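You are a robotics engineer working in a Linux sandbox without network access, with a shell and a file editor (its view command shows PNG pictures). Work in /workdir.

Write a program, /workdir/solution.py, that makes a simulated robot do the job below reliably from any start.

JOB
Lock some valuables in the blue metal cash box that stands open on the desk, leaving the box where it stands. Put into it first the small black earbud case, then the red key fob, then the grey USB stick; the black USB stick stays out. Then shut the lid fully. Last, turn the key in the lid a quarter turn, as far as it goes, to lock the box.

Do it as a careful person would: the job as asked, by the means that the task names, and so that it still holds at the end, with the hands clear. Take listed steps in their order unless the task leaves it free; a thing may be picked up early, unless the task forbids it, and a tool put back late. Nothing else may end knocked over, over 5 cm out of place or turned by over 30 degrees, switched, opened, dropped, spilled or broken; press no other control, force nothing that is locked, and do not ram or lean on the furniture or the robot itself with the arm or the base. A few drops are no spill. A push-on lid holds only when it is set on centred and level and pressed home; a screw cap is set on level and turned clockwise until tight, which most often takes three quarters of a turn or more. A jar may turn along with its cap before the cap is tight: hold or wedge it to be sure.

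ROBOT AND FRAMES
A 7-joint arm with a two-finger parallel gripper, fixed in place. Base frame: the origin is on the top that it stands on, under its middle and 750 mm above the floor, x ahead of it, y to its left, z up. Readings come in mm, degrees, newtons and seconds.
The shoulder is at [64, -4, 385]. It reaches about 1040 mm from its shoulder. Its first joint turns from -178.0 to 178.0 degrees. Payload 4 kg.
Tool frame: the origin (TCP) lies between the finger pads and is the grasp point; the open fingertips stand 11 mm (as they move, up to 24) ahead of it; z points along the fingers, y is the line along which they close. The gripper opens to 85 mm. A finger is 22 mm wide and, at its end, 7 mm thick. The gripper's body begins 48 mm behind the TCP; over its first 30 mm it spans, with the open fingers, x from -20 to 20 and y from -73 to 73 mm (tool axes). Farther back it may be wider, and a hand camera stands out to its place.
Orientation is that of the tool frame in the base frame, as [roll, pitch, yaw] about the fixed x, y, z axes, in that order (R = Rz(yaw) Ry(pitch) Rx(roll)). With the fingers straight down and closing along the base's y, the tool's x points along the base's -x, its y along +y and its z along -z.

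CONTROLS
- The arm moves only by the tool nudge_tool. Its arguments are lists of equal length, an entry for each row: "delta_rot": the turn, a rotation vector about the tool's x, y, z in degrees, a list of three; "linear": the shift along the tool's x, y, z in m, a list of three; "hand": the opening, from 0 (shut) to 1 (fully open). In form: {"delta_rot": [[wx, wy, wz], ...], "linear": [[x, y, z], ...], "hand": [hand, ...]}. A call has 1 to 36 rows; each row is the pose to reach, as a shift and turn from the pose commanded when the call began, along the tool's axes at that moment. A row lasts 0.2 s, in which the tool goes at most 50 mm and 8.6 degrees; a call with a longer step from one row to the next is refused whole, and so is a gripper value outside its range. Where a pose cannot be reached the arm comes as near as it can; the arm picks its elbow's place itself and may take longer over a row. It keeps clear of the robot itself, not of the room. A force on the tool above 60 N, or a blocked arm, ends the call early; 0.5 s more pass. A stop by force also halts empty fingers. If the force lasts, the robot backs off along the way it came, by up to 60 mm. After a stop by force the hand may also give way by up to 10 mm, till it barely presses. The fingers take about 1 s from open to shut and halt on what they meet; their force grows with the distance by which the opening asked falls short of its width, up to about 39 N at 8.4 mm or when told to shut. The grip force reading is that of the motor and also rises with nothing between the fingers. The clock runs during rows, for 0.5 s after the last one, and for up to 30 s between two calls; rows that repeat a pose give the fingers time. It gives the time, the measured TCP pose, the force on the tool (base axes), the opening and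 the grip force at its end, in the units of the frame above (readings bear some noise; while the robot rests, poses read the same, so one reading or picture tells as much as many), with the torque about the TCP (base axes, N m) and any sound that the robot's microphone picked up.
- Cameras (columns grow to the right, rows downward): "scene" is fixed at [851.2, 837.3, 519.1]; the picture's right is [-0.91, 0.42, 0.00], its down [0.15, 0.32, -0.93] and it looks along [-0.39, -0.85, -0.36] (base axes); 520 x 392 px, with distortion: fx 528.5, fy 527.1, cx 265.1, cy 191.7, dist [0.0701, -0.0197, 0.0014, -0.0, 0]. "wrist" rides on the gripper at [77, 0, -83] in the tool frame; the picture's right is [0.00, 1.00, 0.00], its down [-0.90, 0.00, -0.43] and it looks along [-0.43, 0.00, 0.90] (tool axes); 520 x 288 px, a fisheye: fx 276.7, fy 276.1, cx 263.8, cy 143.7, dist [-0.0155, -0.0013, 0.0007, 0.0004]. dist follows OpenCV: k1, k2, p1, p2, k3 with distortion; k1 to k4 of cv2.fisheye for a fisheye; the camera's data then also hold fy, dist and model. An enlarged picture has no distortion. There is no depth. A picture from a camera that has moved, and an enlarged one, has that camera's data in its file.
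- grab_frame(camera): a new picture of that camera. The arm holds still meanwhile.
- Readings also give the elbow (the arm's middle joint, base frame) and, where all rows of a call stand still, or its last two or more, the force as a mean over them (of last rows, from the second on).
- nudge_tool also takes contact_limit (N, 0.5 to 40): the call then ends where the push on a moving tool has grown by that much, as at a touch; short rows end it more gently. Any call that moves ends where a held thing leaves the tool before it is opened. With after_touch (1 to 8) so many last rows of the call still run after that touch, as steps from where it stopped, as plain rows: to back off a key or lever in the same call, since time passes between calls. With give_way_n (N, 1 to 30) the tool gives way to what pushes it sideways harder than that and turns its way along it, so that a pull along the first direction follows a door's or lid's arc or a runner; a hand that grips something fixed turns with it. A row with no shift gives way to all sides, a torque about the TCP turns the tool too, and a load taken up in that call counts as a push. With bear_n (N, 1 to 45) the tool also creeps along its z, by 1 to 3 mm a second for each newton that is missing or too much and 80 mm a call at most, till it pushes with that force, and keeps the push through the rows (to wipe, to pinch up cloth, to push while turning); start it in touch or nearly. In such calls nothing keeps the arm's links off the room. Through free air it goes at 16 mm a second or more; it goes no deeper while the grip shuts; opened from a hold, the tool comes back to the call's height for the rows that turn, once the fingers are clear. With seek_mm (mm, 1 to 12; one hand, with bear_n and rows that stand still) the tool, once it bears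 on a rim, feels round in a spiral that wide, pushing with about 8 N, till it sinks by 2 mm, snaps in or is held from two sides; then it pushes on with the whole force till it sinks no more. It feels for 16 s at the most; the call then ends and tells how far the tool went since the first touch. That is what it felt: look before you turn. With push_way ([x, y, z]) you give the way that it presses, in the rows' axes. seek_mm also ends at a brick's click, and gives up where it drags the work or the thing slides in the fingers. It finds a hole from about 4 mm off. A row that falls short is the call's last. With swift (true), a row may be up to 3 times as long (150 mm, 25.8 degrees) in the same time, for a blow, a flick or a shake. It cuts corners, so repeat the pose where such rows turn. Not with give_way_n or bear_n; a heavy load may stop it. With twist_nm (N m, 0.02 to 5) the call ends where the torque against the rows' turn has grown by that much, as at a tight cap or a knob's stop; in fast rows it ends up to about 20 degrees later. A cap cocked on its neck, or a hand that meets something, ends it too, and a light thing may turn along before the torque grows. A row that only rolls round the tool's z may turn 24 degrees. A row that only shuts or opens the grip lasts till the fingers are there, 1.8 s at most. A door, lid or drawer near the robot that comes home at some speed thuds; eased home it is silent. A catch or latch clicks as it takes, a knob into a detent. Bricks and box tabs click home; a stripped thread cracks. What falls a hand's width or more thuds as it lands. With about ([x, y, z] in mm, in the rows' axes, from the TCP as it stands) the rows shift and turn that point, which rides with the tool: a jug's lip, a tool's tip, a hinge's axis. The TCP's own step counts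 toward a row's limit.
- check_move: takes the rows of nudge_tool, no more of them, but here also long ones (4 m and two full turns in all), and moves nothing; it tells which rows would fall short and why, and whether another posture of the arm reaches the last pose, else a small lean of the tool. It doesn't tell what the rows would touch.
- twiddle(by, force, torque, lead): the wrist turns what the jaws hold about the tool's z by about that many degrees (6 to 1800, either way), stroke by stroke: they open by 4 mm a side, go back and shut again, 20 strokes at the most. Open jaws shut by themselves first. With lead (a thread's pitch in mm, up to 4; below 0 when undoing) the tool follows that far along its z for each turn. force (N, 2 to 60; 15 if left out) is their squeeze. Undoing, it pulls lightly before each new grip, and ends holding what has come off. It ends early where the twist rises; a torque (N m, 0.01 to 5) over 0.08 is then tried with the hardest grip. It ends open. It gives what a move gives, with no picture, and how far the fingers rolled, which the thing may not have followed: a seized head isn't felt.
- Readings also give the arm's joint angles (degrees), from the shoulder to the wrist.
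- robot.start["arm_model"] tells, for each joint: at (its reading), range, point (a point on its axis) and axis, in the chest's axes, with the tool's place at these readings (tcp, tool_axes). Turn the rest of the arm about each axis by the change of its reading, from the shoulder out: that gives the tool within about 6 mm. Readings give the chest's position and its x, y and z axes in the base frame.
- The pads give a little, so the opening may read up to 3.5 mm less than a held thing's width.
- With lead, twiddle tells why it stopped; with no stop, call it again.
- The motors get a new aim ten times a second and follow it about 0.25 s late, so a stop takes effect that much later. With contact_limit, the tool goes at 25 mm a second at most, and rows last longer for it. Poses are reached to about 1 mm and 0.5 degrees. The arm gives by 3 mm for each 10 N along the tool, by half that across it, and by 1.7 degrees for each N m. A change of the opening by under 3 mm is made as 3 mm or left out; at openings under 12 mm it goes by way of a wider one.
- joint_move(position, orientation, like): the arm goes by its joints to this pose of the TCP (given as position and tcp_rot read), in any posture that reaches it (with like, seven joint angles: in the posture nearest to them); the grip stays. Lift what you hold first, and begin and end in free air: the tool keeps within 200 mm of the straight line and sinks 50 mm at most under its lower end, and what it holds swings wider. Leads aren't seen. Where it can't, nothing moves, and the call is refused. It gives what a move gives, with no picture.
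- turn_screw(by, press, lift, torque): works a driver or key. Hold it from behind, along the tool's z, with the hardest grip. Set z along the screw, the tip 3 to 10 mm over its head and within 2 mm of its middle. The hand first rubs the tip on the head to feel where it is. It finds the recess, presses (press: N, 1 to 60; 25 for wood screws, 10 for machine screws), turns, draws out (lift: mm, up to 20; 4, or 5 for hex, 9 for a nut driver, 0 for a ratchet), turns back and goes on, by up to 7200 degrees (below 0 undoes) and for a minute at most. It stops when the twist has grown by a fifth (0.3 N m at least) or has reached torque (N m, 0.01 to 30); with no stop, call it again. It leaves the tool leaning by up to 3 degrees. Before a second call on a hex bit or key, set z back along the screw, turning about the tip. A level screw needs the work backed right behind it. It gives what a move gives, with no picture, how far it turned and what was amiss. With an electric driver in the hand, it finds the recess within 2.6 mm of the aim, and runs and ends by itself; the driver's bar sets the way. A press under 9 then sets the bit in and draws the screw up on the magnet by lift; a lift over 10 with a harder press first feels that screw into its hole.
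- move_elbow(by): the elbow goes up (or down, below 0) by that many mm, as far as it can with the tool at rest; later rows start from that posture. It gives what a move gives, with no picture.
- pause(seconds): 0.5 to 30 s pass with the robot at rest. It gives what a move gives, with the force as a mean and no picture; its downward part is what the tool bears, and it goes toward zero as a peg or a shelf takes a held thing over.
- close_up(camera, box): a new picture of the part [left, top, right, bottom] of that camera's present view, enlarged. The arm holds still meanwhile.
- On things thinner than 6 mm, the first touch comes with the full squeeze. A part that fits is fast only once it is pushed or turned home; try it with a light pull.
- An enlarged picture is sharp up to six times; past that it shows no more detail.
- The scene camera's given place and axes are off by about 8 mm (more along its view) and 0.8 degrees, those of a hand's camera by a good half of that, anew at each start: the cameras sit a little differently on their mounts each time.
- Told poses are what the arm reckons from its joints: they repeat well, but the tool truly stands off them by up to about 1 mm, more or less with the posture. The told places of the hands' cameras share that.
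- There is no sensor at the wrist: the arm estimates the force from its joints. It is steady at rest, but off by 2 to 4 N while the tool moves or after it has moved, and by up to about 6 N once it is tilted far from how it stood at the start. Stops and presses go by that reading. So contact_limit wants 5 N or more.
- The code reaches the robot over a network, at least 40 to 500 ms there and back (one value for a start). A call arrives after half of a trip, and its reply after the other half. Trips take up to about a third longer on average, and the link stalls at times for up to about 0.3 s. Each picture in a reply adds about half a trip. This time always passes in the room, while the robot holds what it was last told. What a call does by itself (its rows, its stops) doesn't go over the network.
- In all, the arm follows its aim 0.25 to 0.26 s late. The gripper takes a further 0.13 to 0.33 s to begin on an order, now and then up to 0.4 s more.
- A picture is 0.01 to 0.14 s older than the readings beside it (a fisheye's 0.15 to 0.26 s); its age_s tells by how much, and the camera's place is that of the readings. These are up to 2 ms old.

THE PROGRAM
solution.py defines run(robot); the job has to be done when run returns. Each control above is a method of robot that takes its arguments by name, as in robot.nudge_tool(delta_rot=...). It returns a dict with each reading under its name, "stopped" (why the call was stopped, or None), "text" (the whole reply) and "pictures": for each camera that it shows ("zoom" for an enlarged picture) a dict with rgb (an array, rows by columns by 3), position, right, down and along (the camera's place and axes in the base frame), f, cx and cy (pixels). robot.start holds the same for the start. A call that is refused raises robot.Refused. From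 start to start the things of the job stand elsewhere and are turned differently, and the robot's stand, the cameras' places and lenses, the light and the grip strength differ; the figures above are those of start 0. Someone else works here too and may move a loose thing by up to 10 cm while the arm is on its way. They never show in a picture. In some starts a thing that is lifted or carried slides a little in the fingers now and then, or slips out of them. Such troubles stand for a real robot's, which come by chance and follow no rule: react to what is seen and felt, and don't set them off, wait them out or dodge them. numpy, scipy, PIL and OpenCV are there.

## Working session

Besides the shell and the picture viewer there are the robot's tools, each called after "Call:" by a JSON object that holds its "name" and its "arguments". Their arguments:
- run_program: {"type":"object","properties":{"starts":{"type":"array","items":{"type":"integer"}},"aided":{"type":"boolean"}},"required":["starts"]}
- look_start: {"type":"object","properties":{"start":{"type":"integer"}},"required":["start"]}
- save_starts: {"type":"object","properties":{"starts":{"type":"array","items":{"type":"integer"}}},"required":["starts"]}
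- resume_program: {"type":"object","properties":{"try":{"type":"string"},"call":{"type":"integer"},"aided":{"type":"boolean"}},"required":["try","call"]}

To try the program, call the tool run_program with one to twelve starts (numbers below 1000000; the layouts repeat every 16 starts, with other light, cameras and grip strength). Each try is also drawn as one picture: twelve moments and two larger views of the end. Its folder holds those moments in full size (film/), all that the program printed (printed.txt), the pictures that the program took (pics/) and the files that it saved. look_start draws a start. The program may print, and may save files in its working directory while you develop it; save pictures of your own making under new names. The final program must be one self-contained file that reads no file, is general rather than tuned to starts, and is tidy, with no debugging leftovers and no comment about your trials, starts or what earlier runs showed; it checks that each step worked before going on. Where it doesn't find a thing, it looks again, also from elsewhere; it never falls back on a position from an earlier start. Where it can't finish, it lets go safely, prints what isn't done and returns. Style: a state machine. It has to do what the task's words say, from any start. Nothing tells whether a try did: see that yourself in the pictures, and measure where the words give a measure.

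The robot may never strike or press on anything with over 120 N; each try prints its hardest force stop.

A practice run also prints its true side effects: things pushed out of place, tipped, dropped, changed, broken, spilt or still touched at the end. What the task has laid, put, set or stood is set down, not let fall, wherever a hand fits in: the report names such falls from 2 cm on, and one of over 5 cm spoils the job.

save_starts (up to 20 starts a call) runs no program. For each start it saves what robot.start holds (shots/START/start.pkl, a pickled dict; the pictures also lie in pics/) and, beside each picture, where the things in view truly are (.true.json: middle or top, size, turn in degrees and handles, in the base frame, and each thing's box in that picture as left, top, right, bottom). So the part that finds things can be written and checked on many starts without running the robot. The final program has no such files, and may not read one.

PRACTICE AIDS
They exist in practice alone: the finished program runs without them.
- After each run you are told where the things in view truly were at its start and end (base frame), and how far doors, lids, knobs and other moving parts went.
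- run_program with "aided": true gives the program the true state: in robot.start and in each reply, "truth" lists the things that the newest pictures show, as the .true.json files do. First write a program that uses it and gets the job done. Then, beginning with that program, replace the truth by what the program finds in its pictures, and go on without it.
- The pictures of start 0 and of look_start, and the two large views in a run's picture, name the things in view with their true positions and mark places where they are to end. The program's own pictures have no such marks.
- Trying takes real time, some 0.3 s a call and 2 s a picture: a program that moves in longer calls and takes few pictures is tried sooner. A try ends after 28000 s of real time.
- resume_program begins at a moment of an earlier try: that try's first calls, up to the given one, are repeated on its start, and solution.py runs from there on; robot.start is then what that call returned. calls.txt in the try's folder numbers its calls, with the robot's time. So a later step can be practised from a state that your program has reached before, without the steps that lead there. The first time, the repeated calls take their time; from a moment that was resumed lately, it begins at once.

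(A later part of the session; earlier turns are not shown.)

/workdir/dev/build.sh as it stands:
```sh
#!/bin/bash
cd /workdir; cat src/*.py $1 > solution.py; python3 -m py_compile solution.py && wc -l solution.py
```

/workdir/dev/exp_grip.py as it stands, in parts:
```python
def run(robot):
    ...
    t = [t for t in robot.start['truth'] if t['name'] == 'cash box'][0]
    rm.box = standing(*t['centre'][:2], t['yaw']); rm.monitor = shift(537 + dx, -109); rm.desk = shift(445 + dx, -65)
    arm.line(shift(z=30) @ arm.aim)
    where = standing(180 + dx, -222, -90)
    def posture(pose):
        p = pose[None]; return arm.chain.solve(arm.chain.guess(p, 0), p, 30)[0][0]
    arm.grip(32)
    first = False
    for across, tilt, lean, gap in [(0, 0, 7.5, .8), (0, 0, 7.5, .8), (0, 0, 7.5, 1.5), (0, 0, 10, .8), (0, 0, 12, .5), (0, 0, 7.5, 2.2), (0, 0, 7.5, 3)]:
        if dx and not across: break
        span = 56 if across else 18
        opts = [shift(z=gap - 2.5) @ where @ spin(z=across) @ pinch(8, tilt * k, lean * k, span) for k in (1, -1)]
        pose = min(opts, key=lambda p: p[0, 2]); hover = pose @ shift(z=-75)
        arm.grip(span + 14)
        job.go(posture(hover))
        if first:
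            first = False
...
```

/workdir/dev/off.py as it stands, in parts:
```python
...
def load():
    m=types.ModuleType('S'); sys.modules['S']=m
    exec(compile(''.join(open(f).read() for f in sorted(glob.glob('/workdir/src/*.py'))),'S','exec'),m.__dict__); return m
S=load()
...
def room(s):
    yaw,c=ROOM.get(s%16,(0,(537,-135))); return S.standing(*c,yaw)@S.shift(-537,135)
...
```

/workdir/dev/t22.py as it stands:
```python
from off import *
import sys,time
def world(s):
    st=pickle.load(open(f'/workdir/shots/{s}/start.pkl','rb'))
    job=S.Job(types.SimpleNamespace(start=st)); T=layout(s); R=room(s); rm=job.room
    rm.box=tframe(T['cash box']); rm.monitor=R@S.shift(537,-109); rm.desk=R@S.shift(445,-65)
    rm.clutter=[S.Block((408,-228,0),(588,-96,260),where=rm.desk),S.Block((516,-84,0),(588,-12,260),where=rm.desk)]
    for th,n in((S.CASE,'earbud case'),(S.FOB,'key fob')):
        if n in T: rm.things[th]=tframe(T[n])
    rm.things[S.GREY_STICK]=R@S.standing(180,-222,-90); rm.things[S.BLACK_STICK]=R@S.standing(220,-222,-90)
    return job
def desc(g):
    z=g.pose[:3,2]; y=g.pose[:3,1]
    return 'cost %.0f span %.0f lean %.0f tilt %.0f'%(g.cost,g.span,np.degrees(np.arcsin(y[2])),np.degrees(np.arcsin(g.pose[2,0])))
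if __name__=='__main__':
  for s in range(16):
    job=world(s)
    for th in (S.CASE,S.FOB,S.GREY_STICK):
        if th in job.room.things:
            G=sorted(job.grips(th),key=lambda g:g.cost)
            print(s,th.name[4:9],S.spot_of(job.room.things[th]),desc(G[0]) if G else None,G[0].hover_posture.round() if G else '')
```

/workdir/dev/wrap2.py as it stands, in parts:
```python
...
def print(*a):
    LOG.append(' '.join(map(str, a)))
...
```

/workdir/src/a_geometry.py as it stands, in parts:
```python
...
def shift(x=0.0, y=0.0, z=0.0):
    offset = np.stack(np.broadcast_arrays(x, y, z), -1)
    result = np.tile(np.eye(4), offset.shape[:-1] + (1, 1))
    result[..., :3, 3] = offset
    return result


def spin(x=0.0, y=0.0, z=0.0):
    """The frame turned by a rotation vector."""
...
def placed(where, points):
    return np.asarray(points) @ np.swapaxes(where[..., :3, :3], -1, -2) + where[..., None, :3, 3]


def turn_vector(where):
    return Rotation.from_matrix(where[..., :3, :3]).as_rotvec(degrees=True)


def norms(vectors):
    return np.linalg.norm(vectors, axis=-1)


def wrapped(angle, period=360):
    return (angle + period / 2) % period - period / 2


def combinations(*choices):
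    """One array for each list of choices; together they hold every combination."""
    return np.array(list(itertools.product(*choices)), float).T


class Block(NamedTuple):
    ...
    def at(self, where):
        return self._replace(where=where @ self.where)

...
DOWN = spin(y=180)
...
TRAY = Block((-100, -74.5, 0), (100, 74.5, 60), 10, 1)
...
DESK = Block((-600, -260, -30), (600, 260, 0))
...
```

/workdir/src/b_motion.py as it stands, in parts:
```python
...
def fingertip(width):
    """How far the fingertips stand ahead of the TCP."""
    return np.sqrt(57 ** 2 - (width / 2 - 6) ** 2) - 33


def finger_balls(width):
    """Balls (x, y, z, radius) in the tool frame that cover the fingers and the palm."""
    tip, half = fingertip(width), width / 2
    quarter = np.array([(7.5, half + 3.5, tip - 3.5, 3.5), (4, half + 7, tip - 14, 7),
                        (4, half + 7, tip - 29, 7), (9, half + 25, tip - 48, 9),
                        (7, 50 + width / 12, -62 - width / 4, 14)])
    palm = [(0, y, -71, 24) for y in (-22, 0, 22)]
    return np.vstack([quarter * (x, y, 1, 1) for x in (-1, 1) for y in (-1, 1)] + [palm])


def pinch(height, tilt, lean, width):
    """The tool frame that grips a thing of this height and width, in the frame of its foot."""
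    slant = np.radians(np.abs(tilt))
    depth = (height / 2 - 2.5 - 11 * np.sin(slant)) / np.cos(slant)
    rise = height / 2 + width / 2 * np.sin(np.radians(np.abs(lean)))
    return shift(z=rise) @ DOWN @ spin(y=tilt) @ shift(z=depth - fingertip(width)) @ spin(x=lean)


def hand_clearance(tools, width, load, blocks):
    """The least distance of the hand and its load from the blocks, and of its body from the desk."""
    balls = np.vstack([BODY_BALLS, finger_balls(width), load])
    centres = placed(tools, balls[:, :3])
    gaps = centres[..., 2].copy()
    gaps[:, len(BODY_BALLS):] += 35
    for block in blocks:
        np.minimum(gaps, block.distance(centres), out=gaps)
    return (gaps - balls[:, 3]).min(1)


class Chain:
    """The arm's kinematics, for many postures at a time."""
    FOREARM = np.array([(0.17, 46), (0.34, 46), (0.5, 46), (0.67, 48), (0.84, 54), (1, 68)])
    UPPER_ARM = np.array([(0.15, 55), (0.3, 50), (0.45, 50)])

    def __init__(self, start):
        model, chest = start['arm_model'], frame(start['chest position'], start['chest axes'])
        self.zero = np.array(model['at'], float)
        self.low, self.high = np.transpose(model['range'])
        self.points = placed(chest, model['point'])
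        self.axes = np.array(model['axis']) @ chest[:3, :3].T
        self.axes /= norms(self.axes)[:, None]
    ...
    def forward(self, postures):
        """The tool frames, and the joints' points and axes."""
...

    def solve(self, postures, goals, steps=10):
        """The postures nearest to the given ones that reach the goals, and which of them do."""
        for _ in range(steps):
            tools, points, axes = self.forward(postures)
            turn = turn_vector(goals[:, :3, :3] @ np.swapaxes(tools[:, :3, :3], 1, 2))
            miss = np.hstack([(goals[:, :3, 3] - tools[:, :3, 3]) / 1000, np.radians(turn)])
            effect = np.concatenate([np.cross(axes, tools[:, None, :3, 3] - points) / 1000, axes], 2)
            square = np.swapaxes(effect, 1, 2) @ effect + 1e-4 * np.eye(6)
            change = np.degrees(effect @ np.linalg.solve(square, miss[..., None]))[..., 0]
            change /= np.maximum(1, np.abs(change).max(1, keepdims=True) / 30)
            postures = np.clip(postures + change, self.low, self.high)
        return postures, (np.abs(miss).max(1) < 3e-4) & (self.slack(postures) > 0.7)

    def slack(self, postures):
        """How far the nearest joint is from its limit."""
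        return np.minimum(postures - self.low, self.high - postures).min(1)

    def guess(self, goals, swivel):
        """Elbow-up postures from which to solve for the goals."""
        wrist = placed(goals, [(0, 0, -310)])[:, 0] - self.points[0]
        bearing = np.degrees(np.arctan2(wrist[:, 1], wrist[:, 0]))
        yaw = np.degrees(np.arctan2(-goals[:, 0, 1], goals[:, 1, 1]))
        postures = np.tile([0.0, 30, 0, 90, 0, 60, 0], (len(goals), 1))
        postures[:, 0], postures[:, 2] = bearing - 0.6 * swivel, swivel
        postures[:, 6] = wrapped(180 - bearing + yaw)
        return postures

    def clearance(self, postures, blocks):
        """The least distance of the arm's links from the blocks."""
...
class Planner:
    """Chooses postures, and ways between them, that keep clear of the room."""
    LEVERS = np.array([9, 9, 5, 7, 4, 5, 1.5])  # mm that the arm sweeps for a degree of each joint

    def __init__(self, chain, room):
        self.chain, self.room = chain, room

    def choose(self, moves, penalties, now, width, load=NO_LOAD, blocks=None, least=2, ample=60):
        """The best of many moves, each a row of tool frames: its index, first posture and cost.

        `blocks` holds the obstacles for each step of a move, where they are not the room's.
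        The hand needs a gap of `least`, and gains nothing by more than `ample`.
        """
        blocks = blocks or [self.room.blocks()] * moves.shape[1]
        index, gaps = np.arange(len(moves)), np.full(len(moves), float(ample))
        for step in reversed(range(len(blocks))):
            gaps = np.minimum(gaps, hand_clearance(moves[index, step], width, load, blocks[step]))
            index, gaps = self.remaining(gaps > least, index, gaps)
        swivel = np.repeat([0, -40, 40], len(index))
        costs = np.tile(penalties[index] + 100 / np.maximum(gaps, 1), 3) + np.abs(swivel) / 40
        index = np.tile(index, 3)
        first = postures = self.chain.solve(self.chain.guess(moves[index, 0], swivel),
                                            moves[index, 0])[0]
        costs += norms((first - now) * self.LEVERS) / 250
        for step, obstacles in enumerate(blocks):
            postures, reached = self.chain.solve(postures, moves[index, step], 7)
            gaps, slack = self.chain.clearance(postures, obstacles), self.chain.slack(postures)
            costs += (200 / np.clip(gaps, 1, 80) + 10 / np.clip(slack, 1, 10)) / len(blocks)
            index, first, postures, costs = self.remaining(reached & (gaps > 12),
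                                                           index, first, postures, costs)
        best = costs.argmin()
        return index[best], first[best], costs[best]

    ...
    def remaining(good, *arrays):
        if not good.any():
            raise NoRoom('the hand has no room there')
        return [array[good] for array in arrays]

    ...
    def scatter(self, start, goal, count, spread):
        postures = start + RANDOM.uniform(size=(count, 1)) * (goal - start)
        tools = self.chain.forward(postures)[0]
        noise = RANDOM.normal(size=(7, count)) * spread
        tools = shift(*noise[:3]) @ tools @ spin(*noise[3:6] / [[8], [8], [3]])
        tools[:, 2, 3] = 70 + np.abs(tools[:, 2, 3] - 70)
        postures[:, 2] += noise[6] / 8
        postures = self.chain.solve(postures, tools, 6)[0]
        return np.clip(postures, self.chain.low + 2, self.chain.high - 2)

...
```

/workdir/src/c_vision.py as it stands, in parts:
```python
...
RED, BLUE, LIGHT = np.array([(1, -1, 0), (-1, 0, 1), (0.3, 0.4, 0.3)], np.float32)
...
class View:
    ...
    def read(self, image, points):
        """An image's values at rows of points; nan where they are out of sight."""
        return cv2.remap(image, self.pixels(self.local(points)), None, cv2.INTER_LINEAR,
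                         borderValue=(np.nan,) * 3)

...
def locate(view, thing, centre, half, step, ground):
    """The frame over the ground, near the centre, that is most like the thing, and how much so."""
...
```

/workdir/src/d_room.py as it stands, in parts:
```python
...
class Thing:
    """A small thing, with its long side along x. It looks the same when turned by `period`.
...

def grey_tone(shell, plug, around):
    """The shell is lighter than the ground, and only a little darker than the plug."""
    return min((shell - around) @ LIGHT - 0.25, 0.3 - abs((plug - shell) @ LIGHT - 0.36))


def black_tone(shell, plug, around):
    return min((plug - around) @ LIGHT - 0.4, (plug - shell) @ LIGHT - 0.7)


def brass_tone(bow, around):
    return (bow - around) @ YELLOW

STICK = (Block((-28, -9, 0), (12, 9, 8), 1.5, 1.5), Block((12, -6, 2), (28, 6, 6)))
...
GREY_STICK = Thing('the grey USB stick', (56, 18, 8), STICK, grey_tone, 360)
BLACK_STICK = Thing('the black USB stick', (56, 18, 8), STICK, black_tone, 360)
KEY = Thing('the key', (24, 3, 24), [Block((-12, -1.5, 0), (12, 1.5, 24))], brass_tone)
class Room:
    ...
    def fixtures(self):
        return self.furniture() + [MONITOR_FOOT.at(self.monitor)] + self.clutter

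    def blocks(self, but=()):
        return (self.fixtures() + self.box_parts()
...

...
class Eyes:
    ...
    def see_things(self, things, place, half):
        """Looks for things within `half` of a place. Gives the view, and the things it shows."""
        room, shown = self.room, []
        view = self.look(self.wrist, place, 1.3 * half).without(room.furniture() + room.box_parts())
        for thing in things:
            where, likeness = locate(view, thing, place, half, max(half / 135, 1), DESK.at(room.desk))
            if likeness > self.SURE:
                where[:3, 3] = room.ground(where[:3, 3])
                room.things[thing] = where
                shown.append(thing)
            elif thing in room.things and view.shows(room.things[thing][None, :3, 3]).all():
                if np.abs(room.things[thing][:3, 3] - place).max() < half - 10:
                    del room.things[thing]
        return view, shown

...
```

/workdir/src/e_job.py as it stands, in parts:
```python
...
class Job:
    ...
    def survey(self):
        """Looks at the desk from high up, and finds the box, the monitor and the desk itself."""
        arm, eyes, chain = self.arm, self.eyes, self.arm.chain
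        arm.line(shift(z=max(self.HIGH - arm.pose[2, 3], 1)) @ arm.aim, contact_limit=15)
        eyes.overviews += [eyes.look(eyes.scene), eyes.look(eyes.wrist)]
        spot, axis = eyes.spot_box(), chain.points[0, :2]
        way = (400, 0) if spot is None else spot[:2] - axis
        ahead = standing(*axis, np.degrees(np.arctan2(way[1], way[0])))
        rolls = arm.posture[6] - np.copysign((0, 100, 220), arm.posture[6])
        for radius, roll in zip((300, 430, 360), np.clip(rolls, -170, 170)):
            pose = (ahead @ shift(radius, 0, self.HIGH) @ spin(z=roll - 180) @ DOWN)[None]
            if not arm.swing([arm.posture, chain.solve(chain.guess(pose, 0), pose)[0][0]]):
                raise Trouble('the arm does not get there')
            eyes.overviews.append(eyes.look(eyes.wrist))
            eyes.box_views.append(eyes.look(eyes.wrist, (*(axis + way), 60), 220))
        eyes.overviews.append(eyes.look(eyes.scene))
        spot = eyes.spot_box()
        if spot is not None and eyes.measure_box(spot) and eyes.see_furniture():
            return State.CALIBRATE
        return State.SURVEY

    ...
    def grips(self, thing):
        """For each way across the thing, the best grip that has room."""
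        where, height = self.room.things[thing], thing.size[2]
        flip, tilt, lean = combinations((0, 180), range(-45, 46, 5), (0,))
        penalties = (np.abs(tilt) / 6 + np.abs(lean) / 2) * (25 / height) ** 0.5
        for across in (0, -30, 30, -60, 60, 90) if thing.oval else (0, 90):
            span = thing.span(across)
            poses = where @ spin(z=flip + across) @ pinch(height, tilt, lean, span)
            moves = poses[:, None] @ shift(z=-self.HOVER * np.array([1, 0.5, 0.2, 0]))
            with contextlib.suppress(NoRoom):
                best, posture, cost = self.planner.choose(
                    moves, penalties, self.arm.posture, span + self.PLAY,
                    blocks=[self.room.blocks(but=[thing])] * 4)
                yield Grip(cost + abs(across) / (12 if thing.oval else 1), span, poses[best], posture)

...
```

```bash
cd /workdir && python3 - <<'E'
s=open('dev/exp_grip.py').read()
s=s.replace("[(90, 12, 0, .5), (90, 16, 0, .5), (90, 12, 0, 1.5), (90, 16, 0, 1.5), (90, 12, 0, 2.5), (90, 16, 0, 2.5), (90, 16, 0, 3.5), (0, 0, 7, .8), (0, 0, 7, 2)]",
"[(0, 0, 7.5, .8), (0, 0, 7.5, .8), (0, 0, 7.5, 1.5), (0, 0, 10, .8), (0, 0, 12, .5), (0, 0, 7.5, 2.2), (0, 0, 7.5, 3)]")
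open('dev/exp_grip.py','w').write(s)
E
dev/build.sh dev/exp_grip.py
```

```text
1344 solution.py
```

Call:
{"name": "run_program", "arguments": {"starts": [0], "aided": true}}

```text
start 0: the program ran to its end; ended at 313 s after 68 calls; force stops 0; side effects: none; picture: runs/019_start0/film.png
truly, at the start (base frame, mm): earbud case middle [804.0, 26.0, 13.0], turned -109.0 degrees; cash box middle [479.0, 89.0, 30.0], turned 40.0 degrees; key fob middle [705.0, 110.0, 6.0], turned -55.0 degrees; USB stick middle [180.0, -222.0, 4.0], turned 180.0 degrees; cash box lid middle [418.0, 162.0, 138.0], turned to 100.0 degrees (shut 0.0, open 100.0); cash box key middle [403.0, 180.0, 178.0], turned to 90.0 degrees (shut 0.0, open 90.0)
truly, at the end (base frame, mm): earbud case middle [804.0, 26.0, 13.0], turned -109.0 degrees; cash box middle [479.0, 89.0, 30.0], turned 40.0 degrees; key fob middle [705.0, 110.0, 6.0], turned -55.0 degrees; USB stick middle [147.0, -222.0, 4.0], turned 175.0 degrees; cash box lid middle [418.0, 162.0, 138.0], turned to 100.0 degrees (shut 0.0, open 100.0); cash box key middle [403.0, 180.0, 178.0], turned to 90.0 degrees (shut 0.0, open 90.0); USB stick middle [220.0, -222.0, 4.0], turned 180.0 degrees; desk drawer middle [126.0, 39.0, -113.0], slid to 0.0 (shut 0.0, open 320.0); coin middle [452.0, 1.0, 6.0], turned 35.0 degrees; coin middle [413.0, 49.0, 6.0], turned 44.0 degrees; monitor middle [537.0, -135.0, 211.0], turned 180.0 degrees; coin middle [481.0, 27.0, 5.0], turned 44.0 degrees; coin middle [446.0, 79.0, 5.0], turned 42.0 degrees
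truly, parts that move: cash box lid turns from 0 (shut) to 100 (open) degrees: 100 at the start, 100 to 100 on the way, 100 at the end; cash box key turns from 0 (shut) to 90 (open) degrees: 90 at the start, 90 to 90 on the way, 90 at the end; desk drawer slides from 0 (shut) to 320 (open) mm: 0 at the start, 0 to 0 on the way, 0 at the end; desk drawer key turns from 0 (shut) to 90 (open) degrees: 0 at the start, 0 to 0 on the way, 0 at the end
0 0 7.5 0.8 True [ 0.1 -0.2  0. ] [ 0.  -0.3  0.1] w 18.4 18.4 18.0 [-0.1  0.2 22.2] [-0.3  0.3 21.8] [ 0.  -0.5 22.8] 90 180.0 39.1
0 0 7.5 0.8 True [-0.4 -0.2  0.6] [-1.   0.   0.6] w 18.4 18.4 18.4 [-0.1 -0.1 22.1] [-0.1 -0.2 22. ] [-0.3  0.2 22. ] 90 180.0 39.2
0 0 7.5 1.5 True [-0.1 -1.2 -0.7] [-0.3 -1.1 -0.7] w 18.4 18.4 18.4 [-0.7  0.1 23.3] [-0.8  0.1 23.2] [-0.8 -0.1 22.6] 90 180.0 39.1
0 0 10 0.8 True [-1.8  0.3  0.6] [-1.3  0.2 -1. ] w 18.4 18.4 18.0 [-0.3 -0.  23. ] [-0.2 -0.1 22.2] [-0.1  0.2 24.1] 90 180.0 38.8
0 0 12 0.5 False [-0.5 -0.3  0.4] [-0.5  0.8  0. ] w 0.0 0.0 0.0 [ -0.2 -12.7  29.7] [ -0.1 -13.2  50.1] [ -0.1 -13.2  50.1] 90 175.0 31.3
gone [147.0, -222.0, 4.0]
```

```bash
cd /workdir && python3 - <<'E'
s=open('src/b_motion.py').read()
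s=s.replace('''    def solve(self, postures, goals, steps=10):
        """The postures nearest to the given ones that reach the goals, and which of them do."""
''','''    def solve(self, postures, goals, steps=10, free=1):
        """The postures nearest to the given ones that reach the goals, and which of them do."""
''')
s=s.replace('''            square = np.swapaxes(effect, 1, 2) @ effect''','''            effect *= np.reshape(free, (-1, 1))
            square = np.swapaxes(effect, 1, 2) @ effect''')
open('src/b_motion.py','w').write(s)
E
cd dev && cat > t23.py <<'E'
from t22 import *
for s in (0,9):
  job=world(s); th=S.GREY_STICK; where=job.room.things[th]; ch=job.arm.chain; B=job.room.blocks(but=[th]); print('layout',s)
  for flip,tilt,lean in((0,0,0),(0,5,0),(180,-5,0),(0,5,4)):
    for sw in (-30,15,30,45,60):
      pose=where@S.spin(z=flip)@S.pinch(8,tilt,lean,18); mv=pose@S.shift(z=-75*np.array([1,.5,.2,0]))
      q=ch.solve(ch.guess(mv[:1],sw),mv[:1],14,(1,1,0,1,1,1,1))[0]; Q=[];ok=[]
      for m in mv:
          q,r=ch.solve(q,m[None],7); Q.append(q[0]); ok.append(int(r[0]))
      Q=np.array(Q); ac=[ch.clearance(Q,b).min() for b in ([w.at(job.room.desk) for w in S.WALLS],[w.at(job.room.monitor) for w in S.MONITOR])]
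      print(flip,tilt,lean,'sw',sw,'wall %.0f mon %.0f'%tuple(ac),ok,Q[0].round(),Q[-1].round())
E
OMP_NUM_THREADS=1 python3 t23.py
```

```text
layout 0
0 0 0 sw -30 wall -87 mon 108 [1, 1, 1, 1] [-84.  41. -30. 142.  87.  19.  64.] [-83.  58. -28. 142. 123.  29.  31.]
0 0 0 sw 15 wall -47 mon 96 [0, 0, 0, 1] [-61.  36.   1. 143. -24.   1. 175.] [-68.  53.  -8. 142. -22. -17. 174.]
0 0 0 sw 30 wall -47 mon 96 [0, 0, 0, 0] [-61.  36.   1. 143. -33.   1. 175.] [-68.  53.  -8. 142. -22. -17. 174.]
0 0 0 sw 45 wall 75 mon -68 [0, 0, 0, 0] [-40.  38.  29. 144. -84.  17. 175.] [-12.  91.  80. 144. -99.  85. 175.]
0 0 0 sw 60 wall 79 mon -64 [0, 0, 0, 0] [-28.  44.  48. 144. -85.  31. 175.] [-12.  94.  82. 144. -99.  88. 175.]
0 5 0 sw -30 wall -23 mon 99 [1, 1, 1, 1] [-87.  41. -30. 136.  58.  20.  96.] [-53.  52.  15. 138.  71. -15.  84.]
0 5 0 sw 15 wall -43 mon 119 [0, 0, 0, 0] [-63.  36.   3. 137. -20.  11. 175.] [-68.  52.  -5. 138. -20.  -5. 175.]
0 5 0 sw 30 wall -43 mon 119 [0, 0, 0, 0] [-63.  36.   3. 137. -21.  11. 175.] [-68.  52.  -5. 138. -20.  -5. 175.]
0 5 0 sw 45 wall -43 mon 119 [0, 0, 0, 0] [-62.  36.   4. 137. -24.  12. 175.] [-68.  52.  -5. 138. -20.  -5. 175.]
0 5 0 sw 60 wall -43 mon 117 [0, 0, 0, 0] [-56.  36.  13. 138. -46.  15. 175.] [-68.  52.  -5. 138. -20.  -5. 175.]
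180 -5 0 sw -30 wall -23 mon 99 [1, 1, 1, 1] [-87.  41. -30. 137.  58.  20. -84.] [-53.  52.  15. 138.  71. -15. -96.]
180 -5 0 sw 15 wall -55 mon 115 [1, 1, 1, 1] [-54.  37.  15. 138. -46.  15.  22.] [-73.  53. -11. 138. -54.  -9.  30.]
180 -5 0 sw 30 wall -3 mon 97 [1, 1, 1, 1] [-43.  39.  30. 138. -62.  23.  39.] [ -53.   53.   16.  138. -109.   16.   83.]
180 -5 0 sw 45 wall 36 mon 57 [1, 1, 1, 1] [-33.  44.  45. 139. -70.  33.  48.] [-40.  57.  34. 139. -99.  31.  73.]
180 -5 0 sw 60 wall 48 mon 18 [1, 1, 1, 1] [-24.  51.  60. 139. -74.  46.  54.] [-29.  64.  49. 139. -96.  46.  70.]
0 5 4 sw -30 wall -26 mon 102 [1, 1, 1, 1] [-82.  42. -30. 134.  55.  25.  95.] [-54.  52.   9. 136.  80.  -6.  70.]
0 5 4 sw 15 wall -21 mon 102 [0, 0, 0, 0] [-51.  37.  12. 135. -24.  16. 175.] [-60.  51.   1. 136. -24.  -1. 175.]
0 5 4 sw 30 wall -21 mon 102 [0, 0, 0, 0] [-51.  37.  13. 135. -24.  16. 175.] [-60.  51.   1. 136. -24.  -1. 175.]
0 5 4 sw 45 wall -21 mon 102 [0, 0, 0, 0] [-51.  37.  13. 135. -26.  16. 175.] [-60.  51.   1. 136. -24.  -1. 175.]
0 5 4 sw 60 wall -21 mon 101 [0, 0, 0, 0] [-49.  37.  16. 136. -31.  17. 175.] [-60.  51.   1. 136. -24.  -1. 175.]
layout 9
0 0 0 sw -30 wall -96 mon 114 [0, 0, 0, 0] [-95.  41. -30. 145.  97.  19.  63.] [-96.  61. -31. 145. 127.  34.  37.]
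0 0 0 sw 15 wall -67 mon 104 [0, 0, 0, 0] [-81.  36. -10. 145. -49.  -5. 175.] [-77.  54.  -5. 145. -12. -21. 175.]
0 0 0 sw 30 wall 42 mon -59 [0, 0, 0, 0] [-53.  37.  28. 145. -92.  17. 175.] [-23.  94.  82. 145. -99.  89. 175.]
0 0 0 sw 45 wall 44 mon -60 [0, 0, 0, 0] [-49.  39.  35. 145. -92.  22. 175.] [-23.  95.  82. 145. -99.  90. 175.]
0 0 0 sw 60 wall 45 mon -61 [0, 0, 0, 0] [-44.  41.  40. 145. -91.  25. 175.] [-23.  95.  83. 145. -99.  91. 175.]
0 5 0 sw -30 wall -78 mon 125 [1, 1, 1, 1] [-97.  41. -30. 140.  65.  20.  98.] [-90.  56. -21. 140. 118.  18.  47.]
0 5 0 sw 15 wall -60 mon 121 [0, 0, 0, 0] [-75.  36.   0. 140. -10.   8. 175.] [-77.  53.  -4. 141. -10.  -9. 175.]
0 5 0 sw 30 wall -60 mon 121 [0, 0, 0, 0] [-75.  36.   1. 140. -11.   8. 175.] [-77.  53.  -4. 141. -10.  -9. 175.]
0 5 0 sw 45 wall -60 mon 121 [0, 0, 0, 0] [-74.  36.   2. 140. -16.   8. 175.] [-77.  53.  -4. 141. -10.  -9. 175.]
0 5 0 sw 60 wall -60 mon 119 [0, 0, 0, 0] [-66.  36.  12. 141. -51.  12. 175.] [-77.  53.  -4. 141. -10.  -9. 175.]
180 -5 0 sw -30 wall -78 mon 125 [1, 1, 1, 1] [-97.  41. -30. 140.  65.  20. -82.] [ -91.   56.  -21.  140.  118.   18. -133.]
180 -5 0 sw 15 wall -76 mon 116 [1, 1, 1, 1] [-64.  37.  15. 141. -51.  13.  37.] [-88.  55. -18. 141. -57. -16.  43.]
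180 -5 0 sw 30 wall -30 mon 78 [1, 1, 1, 1] [-53.  39.  30. 141. -66.  21.  54.] [ -60.   54.   20.  142. -116.   20.  100.]
180 -5 0 sw 45 wall -7 mon 45 [1, 1, 1, 1] [-43.  43.  45. 142. -73.  31.  62.] [ -49.   58.   35.  142. -105.   32.   89.]
180 -5 0 sw 60 wall 18 mon 12 [1, 1, 1, 1] [-34.  51.  60. 142. -76.  44.  67.] [ -39.   65.   49.  142. -100.   46.   84.]
0 5 4 sw -30 wall -71 mon 115 [1, 1, 1, 1] [-92.  41. -30. 138.  63.  24.  95.] [-83.  54. -16. 139. 111.  17.  50.]
0 5 4 sw 15 wall -46 mon 104 [0, 0, 0, 0] [-63.  36.   8. 139. -15.  11. 175.] [-70.  52.   1. 140. -15.  -6. 175.]
0 5 4 sw 30 wall -46 mon 104 [0, 0, 0, 0] [-63.  36.   8. 139. -15.  11. 175.] [-70.  52.   1. 140. -15.  -6. 175.]
0 5 4 sw 45 wall -46 mon 104 [0, 0, 0, 0] [-63.  36.   9. 139. -17.  11. 175.] [-70.  52.   1. 140. -15.  -6. 175.]
0 5 4 sw 60 wall -46 mon 104 [0, 0, 0, 0] [-61.  37.  12. 139. -26.  12. 175.] [-70.  52.   1. 140. -15.  -6. 175.]
```

```bash
cd /workdir && python3 - <<'E'
s=open('src/b_motion.py').read()
old=s[s.index('def pinch('):s.index('def hand_clearance')]
new='''def pinch(height, tilt, lean, width):
    """The tool frame that grips a thing of this height and width, in the frame of its foot.

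    The fingertips reach nearly to the ground; tilted ones take it near their low corner.
    """
    slant, room = np.radians(np.abs(tilt)) + 1e-9, 0.4 * height
    corner = np.minimum(11, room / 2 / np.sin(slant))
    depth = (room - corner * np.sin(slant)) / np.cos(slant)
    rise = height / 2 + width / 2 * np.sin(np.radians(np.abs(lean)))
    return (shift(z=rise) @ DOWN @ spin(y=tilt)
            @ shift(np.sign(tilt) * (11 - corner), 0, depth - fingertip(width)) @ spin(x=lean))


'''
s=s.replace(old,new)
old=s[s.index('    def solve('):s.index('    def slack')]
new='''    def solve(self, postures, goals, steps, keep_swivel=False):
        """The postures nearest to the given ones that reach the goals, and which of them do."""
        for _ in range(steps):
            tools, points, axes = self.forward(postures)
            turn = turn_vector(goals[:, :3, :3] @ np.swapaxes(tools[:, :3, :3], 1, 2))
            miss = np.hstack([(goals[:, :3, 3] - tools[:, :3, 3]) / 1000, np.radians(turn)])
            effect = np.dstack([np.cross(axes, tools[:, None, :3, 3] - points) / 1000, axes])
            effect[:, self.SWIVEL] *= not keep_swivel
            square = np.swapaxes(effect, 1, 2) @ effect + 1e-4 * np.eye(6)
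            change = np.degrees(effect @ np.linalg.solve(square, miss[..., None]))[..., 0]
            postures = postures + change / np.maximum(1, np.abs(change).max(1)[:, None] / 30)
        return postures, (np.abs(miss).max(1) < 3e-4) & (self.slack(postures) > 0.7)

'''
s=s.replace(old,new)
s=s.replace('''    def guess(self, goals, swivel):
        """Elbow-up postures from which to solve for the goals."""''','''    def reach(self, goals, swivel):
        """Postures for the goals with the elbow up, and swung aside by `swivel`."""''')
s=s.replace('''        postures[:, 0], postures[:, 2] = bearing - 0.6 * swivel, swivel
        postures[:, 6] = wrapped(180 - bearing + yaw)
        return postures
''','''        postures[:, 0], postures[:, 4] = bearing + 0.6 * swivel, -0.6 * swivel
        postures[:, self.SWIVEL], postures[:, 6] = swivel, 180 - bearing + yaw
        return wrapped(self.solve(postures, goals, 12, keep_swivel=True)[0])
''')
s=s.replace('''    """The arm's kinematics, for many postures at a time."""
''','''    """The arm's kinematics, for many postures at a time."""
    SWIVEL = 2  # the joint that rolls the upper arm
''')
old=s[s.index('        swivel = np.repeat([0, -40, 40]'):s.index('        best = costs.argmin()')]
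new='''        costs = penalties[index] + 100 / np.maximum(gaps, 1)
        kept, swivel = combinations(np.argsort(costs)[:1200], self.SWIVELS).astype(int)
        index, costs = index[kept], costs[kept] + np.abs(swivel) / 20
        first, reached = self.chain.solve(self.chain.reach(moves[index, 0], swivel),
                                          moves[index, 0], 3)
        index, first, costs = self.remaining(reached, index, first, costs)
        postures, costs = first, costs + norms((first - now) * self.LEVERS) / 250
        for step, obstacles in enumerate(blocks):
            postures, reached = self.chain.solve(postures, moves[index, step], 6)
            gaps, slack = self.chain.clearance(postures, obstacles), self.chain.slack(postures)
            costs += (200 / np.clip(gaps, 1, 80) + 10 / np.clip(slack, 1, 10)) / len(blocks)
            index, first, postures, costs = self.remaining(reached & (gaps > 12),
                                                           index, first, postures, costs)
'''
s=s.replace(old,new)
s=s.replace('''  # mm that the arm sweeps for a degree of each joint
''','''  # mm that the arm sweeps for a degree of each joint
    SWIVELS = (0, -30, 30, -45, 45, -60, 60)
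''')
s=s.replace('''        postures[:, 2] += noise[6] / 8
        postures = self.chain.solve(postures, tools, 6)[0]''','''        postures[:, Chain.SWIVEL] += noise[6] / 8
        postures = self.chain.solve(postures, tools, 6, keep_swivel=True)[0]''')
open('src/b_motion.py','w').write(s)
s=open('src/e_job.py').read()
s=s.replace("range(-45, 46, 5), (0,))","range(-45, 46, 5), (-7, -3.5, 0, 3.5, 7))")
s=s.replace("chain.solve(chain.guess(pose, 0), pose)[0][0]","chain.reach(pose, 0)[0]")
open('src/e_job.py','w').write(s)
E
cd dev && cat > t24.py <<'E'
from off import *
for h,w in((8,18),(12,28),(25,48)):
  for t in(-45,-20,-5,0,12,30):
    P=S.pinch(h,t,0,w); tip=S.placed(P,[(x,0,S.fingertip(w)) for x in(-11,11)]); print(h,t,tip[:,[0,2]].ravel())
E
python3 t24.py; time OMP_NUM_THREADS=1 python3 t22.py
```

```text
8 -45 [15.6 16.4  0.   0.8]
8 -20 [16.9  8.3 -3.8  0.8]
8 -5 [ 11.2   2.7 -10.8   0.8]
8 0 [ 11.    0.8 -11.    0.8]
8 12 [  7.2   0.8 -14.3   5.4]
8 30 [  1.8   0.8 -17.2  11.8]
12 -45 [15.6 16.8  0.   1.2]
12 -20 [15.   8.7 -5.7  1.2]
12 -5 [ 11.3   3.1 -10.6   1.2]
12 0 [ 11.    1.2 -11.    1.2]
12 12 [ 10.2   1.2 -11.3   5.8]
12 30 [  2.8   1.2 -16.3  12.2]
25 -45 [15.6 18.1  0.   2.5]
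25 -20 [12.6 10.  -8.1  2.5]
25 -5 [ 11.7   4.4 -10.2   2.5]
25 0 [ 11.    2.5 -11.    2.5]
25 12 [  9.1   2.5 -12.4   7.1]
25 30 [  5.8   2.5 -13.3  13.5]
0 earbu [ 804.   26. -109.] cost 13 span 48 lean 3 tilt -0 [ 3. 79.  0. 21.  1. 77. 68.]
0 key f [705. 110. -55.] cost 8 span 28 lean 0 tilt -0 [ 10.  65.   0.  55.  -0.  60. 115.]
0 grey  [ 180. -222.  -90.] cost 37 span 18 lean 0 tilt 5 [ -33.   44.   45.  139.  -71.   33. -131.]
1 earbu [703.  10.  90.] cost 10 span 48 lean 0 tilt -0 [ 1. 63. -0. 59. -0. 58. 89.]
1 key f [615. 161.  86.] cost 9 span 28 lean 0 tilt -0 [  16.   56.    0.   77.   -0.   47. -110.]
1 grey  [ 180. -222.  -90.] cost 35 span 18 lean 0 tilt 5 [ -33.   44.   45.  139.  -71.   33. -131.]
2 earbu [576.  -2. 173.] cost 21 span 48 lean 3 tilt -5 [  2.  53.  -0.  83.   4.  49. -11.]
2 key f [ 825.    8. -168.] cost 14 span 28 lean 0 tilt -10 [   8.   73.   30.   39.  -35.   64. -155.]
2 grey  [ 180. -222.  -90.] cost 36 span 18 lean 0 tilt 5 [ -33.   44.   45.  139.  -71.   33. -131.]
3 earbu [854. -66. 171.] cost 21 span 59 lean 3 tilt -30 [ 9. 79.  0. 30. 32. 64. 90.]
3 key f [ 791.  160. -160.] cost 10 span 28 lean 0 tilt 5 [12. 76. -0. 28. -1. 71.  8.]
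3 grey  [ 180. -222.  -90.] cost 37 span 18 lean 0 tilt 5 [ -33.   44.   45.  139.  -71.   33. -131.]
4 earbu [ 651. -342. -148.] cost 9 span 48 lean 0 tilt -0 [ -30.   69.    0.   44.    0.   67. -118.]
4 key f [ 503. -321.   79.] cost 9 span 28 lean 0 tilt -0 [-36.  53.  -0.  85.   0.  43. -65.]
4 grey  [   6.  -249.1 -135. ] cost 36 span 18 lean 3 tilt 5 [ -79.   44.   45.  140.  -76.   36. -125.]
5 earbu [ 744.   32. -161.] cost 10 span 48 lean 0 tilt -0 [ 3. 70. -0. 43.  0. 67. 16.]
5 key f [ 615.  120. -138.] cost 8 span 28 lean 0 tilt -0 [12. 55.  0. 80.  0. 46. 30.]
5 grey  [ 180. -222.  -90.] cost 36 span 18 lean 0 tilt 5 [ -33.   44.   45.  139.  -71.   33. -131.]
6 earbu [555. 121. 164.] cost 13 span 48 lean 0 tilt -0 [ 14.  49.   0.  93.  -0.  37. -30.]
6 key f [731. 121.   2.] cost 13 span 28 lean 0 tilt -0 [10. 69. -0. 44. -0. 67. -8.]
6 grey  [ 180. -222.  -90.] cost 39 span 18 lean 0 tilt 5 [ -33.   44.   45.  139.  -71.   33. -131.]
7 earbu [914.  40. 141.] cost 16 span 48 lean 0 tilt 40 [ 17.  78.   0.  41.  47.  47. -85.]
7 key f [821. 145. 148.] cost 13 span 28 lean 0 tilt 15 [ 16.  74.  -0.  35.  13.  62. -54.]
7 grey  [ 180. -222.  -90.] cost 36 span 18 lean 0 tilt 5 [ -33.   44.   45.  139.  -71.   33. -131.]
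8 earbu [ 131. -813.   29.] cost 15 span 52 lean 0 tilt 20 [-79.  77.   0.  30.  16.  59. -49.]
8 key f [  68. -582.  128.] cost 9 span 28 lean 0 tilt -0 [ -89.   56.    0.   76.    0.   48. -143.]
8 grey  [-222. -180. -180.] cost 32 span 18 lean 3 tilt -0 [-129.   41.   30.  131.  -66.   24. -144.]
9 earbu [444.  53. -82.] cost 19 span 52 lean 7 tilt -10 [  3.  46.  -0. 103.  -6.  42. -50.]
9 key f [613. 152. -22.] cost 8 span 28 lean 0 tilt -0 [ 15.  55.   0.  78.   0.  47. -37.]
9 grey  [ 130. -222.  -90.] cost 109 span 56 lean 0 tilt -15 [-53.  40.  -0. 138.  48.  16.   5.]
10 earbu [ 771.   -1. -172.] cost 13 span 48 lean 0 tilt 5 [-1. 68.  0. 46. -1. 60.  9.]
10 key f [640.  38. 126.] cost 9 span 28 lean 0 tilt -0 [  4.  56.   0.  76.   0.  48. 122.]
10 grey  [ 180. -222.  -90.] cost 37 span 18 lean 0 tilt 5 [ -33.   44.   45.  139.  -71.   33. -131.]
11 earbu [ 270. -829.   13.] cost 19 span 59 lean 0 tilt 30 [-67.  76.  -0.  39.  27.  45. -55.]
11 key f [ 262. -552.  151.] cost 8 span 28 lean 0 tilt -0 [ -70.   57.    0.   75.   -0.   49. -139.]
11 grey  [-122. -180. -180.] cost 35 span 18 lean 3 tilt 5 [-112.   44.   45.  141.  -80.   36. -133.]
12 earbu [ 700.    9. -140.] cost 9 span 48 lean 0 tilt -0 [ 1. 63.  0. 59. -0. 58. 39.]
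12 key f [795.  16.  56.] cost 15 span 28 lean 3 tilt -0 [ 2. 77. -0. 26.  2. 74. 53.]
12 grey  [ 130. -222.  -90.] cost 108 span 56 lean 0 tilt -15 [-53.  40.  -0. 138.  48.  16.   6.]
13 earbu [700. 108.  82.] cost 9 span 48 lean 0 tilt -0 [ 9. 64. -0. 57.  0. 59. 73.]
13 key f [798.  49.  10.] cost 11 span 28 lean 0 tilt 5 [ 3. 74.  0. 33. -1. 68.  7.]
13 grey  [ 130. -222.  -90.] cost 109 span 56 lean 0 tilt -15 [-53.  40.  -0. 138.  48.  16.   5.]
14 earbu [538. 139. -87.] cost 19 span 59 lean 0 tilt -30 [21. 75.  0. 41.  6. 94. 11.]
14 key f [ 616.   34. -100.] cost 8 span 28 lean 0 tilt -0 [ 3. 54. -0. 82. -0. 44. 77.]
14 grey  [ 180. -222.  -90.] cost 35 span 18 lean 0 tilt 5 [ -33.   44.   45.  139.  -71.   33. -131.]
15 earbu [849.  -4. 162.] cost 13 span 48 lean 0 tilt -20 [  3.  68.  -0.  53.  11.  42. 152.]
15 key f [658.  -3. -10.] cost 15 span 28 lean 0 tilt -0 [ -0.  58.   0.  72.   0.  50. -10.]
15 grey  [ 180. -222.  -90.] cost 36 span 18 lean 0 tilt 5 [ -33.   44.   45.  139.  -71.   33. -131.]
real	0m20.658s
user	0m20.513s
sys	0m0.124s
```

```bash
cd /workdir/dev && cat > t23.py <<'E'
from t22 import *
for s in (9,):
  job=world(s); th=S.GREY_STICK; where=job.room.things[th]; ch=job.arm.chain; B=job.room.blocks(but=[th]); print('layout',s)
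  tilt,lean,sw,ac=S.combinations(np.arange(-2,9,1.),(0,3.5,5,7,8),range(20,76,5),(-30,-20,-10,0,10,20,30))
  pose=where@S.spin(z=ac)@S.pinch(8,tilt,lean,18); mv=pose[:,None]@S.shift(z=-75*np.array([1,.5,.2,0]))
  q0=q=ch.reach(mv[:,0],sw); ok=True; W=M=H=999; J=0
  for k in range(4):
      q,r=ch.solve(q,mv[:,k],7); ok=ok&r; J=np.maximum(J,q[:,3])
      W=np.minimum(W,ch.clearance(q,[w.at(job.room.desk) for w in S.WALLS])); M=np.minimum(M,ch.clearance(q,[w.at(job.room.monitor) for w in S.MONITOR]))
      H=np.minimum(H,S.hand_clearance(mv[:,k],32,S.NO_LOAD,job.room.fixtures()))
  g=np.minimum(np.minimum(W,M),H)*ok
  for a in (-30,-20,-10,0,10,20,30):
    for k in np.argsort(-g*(ac==a))[:3]: print(ac[k],tilt[k],lean[k],sw[k],'wall %.0f mon %.0f hand %.0f j4 %.1f'%(W[k],M[k],H[k],J[k]),q0[k].round(),q[k].round())
E
OMP_NUM_THREADS=1 python3 t23.py; python3 - <<'E'
import json,glob
for s in (9,12,13,25,0):
    for f in sorted(glob.glob(f'/workdir/shots/{s}/pics/*.true.json')):
        print(s,[(t['name'],t['centre'],t['yaw']) for t in json.load(open(f))['things'] if t['name'] in('USB stick','monitor')])
E
```

```text
layout 9
-30.0 0.0 8.0 50.0 wall 34 mon 30 hand 28 j4 141.1 [ -30.   47.   50.  140.  -68.   31. -162.] [ -39.   59.   38.  141. -102.   28. -132.]
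-30.0 0.0 7.0 50.0 wall 33 mon 27 hand 29 j4 142.0 [ -31.   46.   50.  141.  -71.   31. -158.] [ -38.   60.   39.  142. -105.   30. -129.]
-30.0 1.0 7.0 50.0 wall 27 mon 30 hand 25 j4 141.3 [ -32.   46.   50.  141.  -70.   32. -159.] [ -40.   60.   38.  141. -102.   30. -130.]
-20.0 1.0 8.0 50.0 wall 36 mon 29 hand 30 j4 141.2 [ -30.   47.   50.  141.  -69.   31. -152.] [ -38.   60.   38.  141. -103.   28. -122.]
-20.0 0.0 7.0 45.0 wall 30 mon 32 hand 29 j4 142.7 [ -33.   44.   45.  142.  -72.   26. -149.] [ -40.   59.   36.  142. -110.   27. -115.]
-20.0 0.0 8.0 45.0 wall 29 mon 35 hand 28 j4 141.9 [ -32.   44.   45.  141.  -69.   26. -154.] [ -40.   58.   33.  142. -109.   24. -117.]
-10.0 2.0 8.0 50.0 wall 38 mon 29 hand 29 j4 141.3 [ -29.   47.   50.  141.  -69.   30. -142.] [ -38.   60.   38.  141. -104.   28. -112.]
-10.0 1.0 8.0 45.0 wall 32 mon 34 hand 28 j4 142.1 [ -31.   44.   45.  142.  -69.   25. -143.] [ -40.   58.   34.  142. -110.   24. -106.]
-10.0 2.0 7.0 50.0 wall 36 mon 27 hand 27 j4 142.0 [ -30.   46.   50.  141.  -71.   30. -139.] [ -38.   60.   39.  142. -105.   30. -109.]
0.0 4.0 8.0 50.0 wall 35 mon 32 hand 22 j4 140.4 [ -29.   47.   50.  140.  -66.   31. -135.] [ -39.   59.   36.  140. -101.   26. -105.]
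0.0 4.0 8.0 55.0 wall 49 mon 21 hand 22 j4 140.5 [ -26.   49.   55.  140.  -68.   35. -132.] [ -35.   61.   42.  140.  -98.   32. -107.]
0.0 4.0 7.0 50.0 wall 33 mon 31 hand 21 j4 140.8 [ -30.   47.   50.  140.  -68.   31. -132.] [ -39.   59.   37.  141. -102.   28. -102.]
10.0 6.0 8.0 50.0 wall 34 mon 36 hand 19 j4 139.3 [ -28.   47.   50.  138.  -63.   31. -129.] [-40.  58.  34. 139. -97.  23. -99.]
10.0 6.0 8.0 55.0 wall 46 mon 24 hand 19 j4 139.5 [ -25.   50.   55.  139.  -66.   35. -126.] [ -35.   61.   41.  139.  -95.   30. -101.]
10.0 6.0 7.0 55.0 wall 45 mon 23 hand 19 j4 139.7 [ -26.   49.   55.  139.  -67.   36. -123.] [-35.  61.  42. 140. -96.  31. -99.]
20.0 8.0 8.0 50.0 wall 34 mon 39 hand 21 j4 138.3 [ -27.   48.   50.  137.  -60.   31. -124.] [-40.  57.  31. 138. -93.  19. -94.]
20.0 8.0 8.0 55.0 wall 45 mon 26 hand 21 j4 138.4 [ -24.   50.   55.  137.  -63.   35. -120.] [-34.  60.  40. 138. -92.  27. -95.]
20.0 7.0 5.0 50.0 wall 29 mon 34 hand 20 j4 139.7 [ -30.   47.   50.  139.  -65.   32. -115.] [-40.  58.  36. 140. -98.  26. -86.]
30.0 8.0 7.0 50.0 wall 42 mon 35 hand 24 j4 139.6 [ -26.   47.   50.  139.  -63.   30. -111.] [-38.  58.  34. 139. -99.  21. -78.]
30.0 7.0 3.5 50.0 wall 31 mon 32 hand 24 j4 140.5 [ -31.   47.   50.  140.  -67.   32. -102.] [ -40.   59.   37.  140. -101.   28.  -73.]
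30.0 8.0 8.0 50.0 wall 45 mon 35 hand 23 j4 139.6 [ -24.   47.   50.  139.  -62.   29. -113.] [ -37.   58.   33.  139. -100.   20.  -79.]
9 [('USB stick', [130.0, -222.0, 4.0], 180.0), ('monitor', [487.0, -135.0, 211.0], 180.0)]
9 [('USB stick', [130.0, -222.0, 4.0], 180.0), ('monitor', [487.0, -135.0, 211.0], 180.0)]
12 [('USB stick', [130.0, -222.0, 4.0], 180.0), ('monitor', [487.0, -135.0, 211.0], 180.0)]
12 [('USB stick', [130.0, -222.0, 4.0], 180.0), ('monitor', [487.0, -135.0, 211.0], 180.0)]
13 [('USB stick', [130.0, -222.0, 4.0], 180.0), ('monitor', [487.0, -135.0, 211.0], 180.0)]
13 [('USB stick', [130.0, -222.0, 4.0], 180.0), ('monitor', [487.0, -135.0, 211.0], 180.0)]
25 [('USB stick', [130.0, -222.0, 4.0], 180.0)]
25 [('USB stick', [130.0, -222.0, 4.0], 180.0)]
0 [('USB stick', [180.0, -222.0, 4.0], 180.0)]
0 [('USB stick', [180.0, -222.0, 4.0], 180.0)]
```

```bash
cd /workdir && python3 - <<'E'
s=open('src/b_motion.py').read()
s=s.replace('''    quarter = np.array([(7.5, half + 3.5, tip - 3.5, 3.5), (4, half + 7, tip - 14, 7),
                        (4, half + 7, tip - 29, 7), (9, half + 25, tip - 48, 9),
                        (7, 50 + width / 12, -62 - width / 4, 14)])''','''    quarter = np.array([(7.5, half + 3.5, tip - 3.5, 3.5), (4, half + 7, tip - 18, 7),
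                        (4, half + 7, tip - 29, 7), (9, half + 25, tip - 48, 9),
                        (7, 50 + width / 12, -62 - width / 4, 14)])''')
s=s.replace("SWIVELS = (0, -30, 30, -45, 45, -60, 60)","SWIVELS = (0, -30, 30, -40, 40, -50, 50, -60, 60)")
s=s.replace("[:1200]","[:800]")
open('src/b_motion.py','w').write(s)
s=open('src/d_room.py').read()
old=s[s.index('def grey_tone'):s.index('def black_tone')]
new='''def grey_tone(shell, plug, around):
    """The shell is lighter than the ground, and only a little darker than the plug."""
    return min((shell - around) @ LIGHT - 0.25, 0.33 - abs((plug - shell) @ LIGHT - 0.36))


def stowed_tone(shell, plug, around):
    """In the tray there is no other stick to tell it from, and shade may darken its shell."""
    return min((shell - around) @ LIGHT - 0.1, (plug - shell) @ LIGHT)


'''
s=s.replace(old,new)
s=s.replace('''BLACK_STICK = Thing(''','''STOWED_STICK = Thing('the grey USB stick', (56, 18, 8), STICK, stowed_tone, 360)
BLACK_STICK = Thing(''')
s=s.replace('''            where, likeness = locate(view, thing, place, half, max(half / 135, 1), DESK.at(room.desk))
            if likeness > self.SURE:''','''            looks = [(thing, DESK.at(room.desk))]
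            if thing is GREY_STICK:
                looks.append((STOWED_STICK, TRAY.at(room.box)))
            where, likeness = max((locate(view, look, place, half, max(half / 135, 1), ground)
                                   for look, ground in looks), key=lambda result: result[1])
            if likeness > self.SURE:''')
open('src/d_room.py','w').write(s)
E
cd dev; time OMP_NUM_THREADS=1 python3 t22.py | grep grey
```

```text
0 grey  [ 180. -222.  -90.] cost 28 span 18 lean 0 tilt 5 [ -30.   46.   50.  139.  -72.   37. -129.]
1 grey  [ 180. -222.  -90.] cost 26 span 18 lean 0 tilt 5 [ -30.   46.   50.  139.  -72.   37. -129.]
2 grey  [ 180. -222.  -90.] cost 26 span 18 lean 0 tilt 5 [ -30.   46.   50.  139.  -72.   37. -129.]
3 grey  [ 180. -222.  -90.] cost 27 span 18 lean 0 tilt 5 [ -30.   46.   50.  139.  -72.   37. -129.]
4 grey  [   6.  -249.1 -135. ] cost 27 span 18 lean 0 tilt 5 [ -71.   46.   50.  138.  -72.   38. -133.]
5 grey  [ 180. -222.  -90.] cost 27 span 18 lean 0 tilt 5 [ -30.   46.   50.  139.  -72.   37. -129.]
6 grey  [ 180. -222.  -90.] cost 29 span 18 lean 0 tilt 5 [ -30.   46.   50.  139.  -72.   37. -129.]
7 grey  [ 180. -222.  -90.] cost 26 span 18 lean 0 tilt 5 [ -30.   46.   50.  139.  -72.   37. -129.]
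8 grey  [-222. -180. -180.] cost 23 span 18 lean 0 tilt -0 [-148.   38.    0.  128.   -0.   14.  -32.]
9 grey  [ 130. -222.  -90.] cost 34 span 18 lean -3 tilt 5 [ -35.   46.   50.  141.  -71.   33. -125.]
10 grey  [ 180. -222.  -90.] cost 28 span 18 lean 0 tilt 5 [ -30.   46.   50.  139.  -72.   37. -129.]
11 grey  [-122. -180. -180.] cost 26 span 18 lean 0 tilt 5 [-112.   42.   40.  139.  -71.   30. -146.]
12 grey  [ 130. -222.  -90.] cost 35 span 18 lean -3 tilt 5 [ -35.   46.   50.  141.  -70.   33. -125.]
13 grey  [ 130. -222.  -90.] cost 35 span 18 lean -3 tilt 5 [ -35.   46.   50.  141.  -70.   33. -125.]
14 grey  [ 180. -222.  -90.] cost 26 span 18 lean 0 tilt 5 [ -30.   46.   50.  139.  -72.   37. -129.]
15 grey  [ 180. -222.  -90.] cost 27 span 18 lean 0 tilt 5 [ -30.   46.   50.  139.  -72.   37. -129.]
real	0m29.182s
user	0m28.580s
sys	0m0.125s
```

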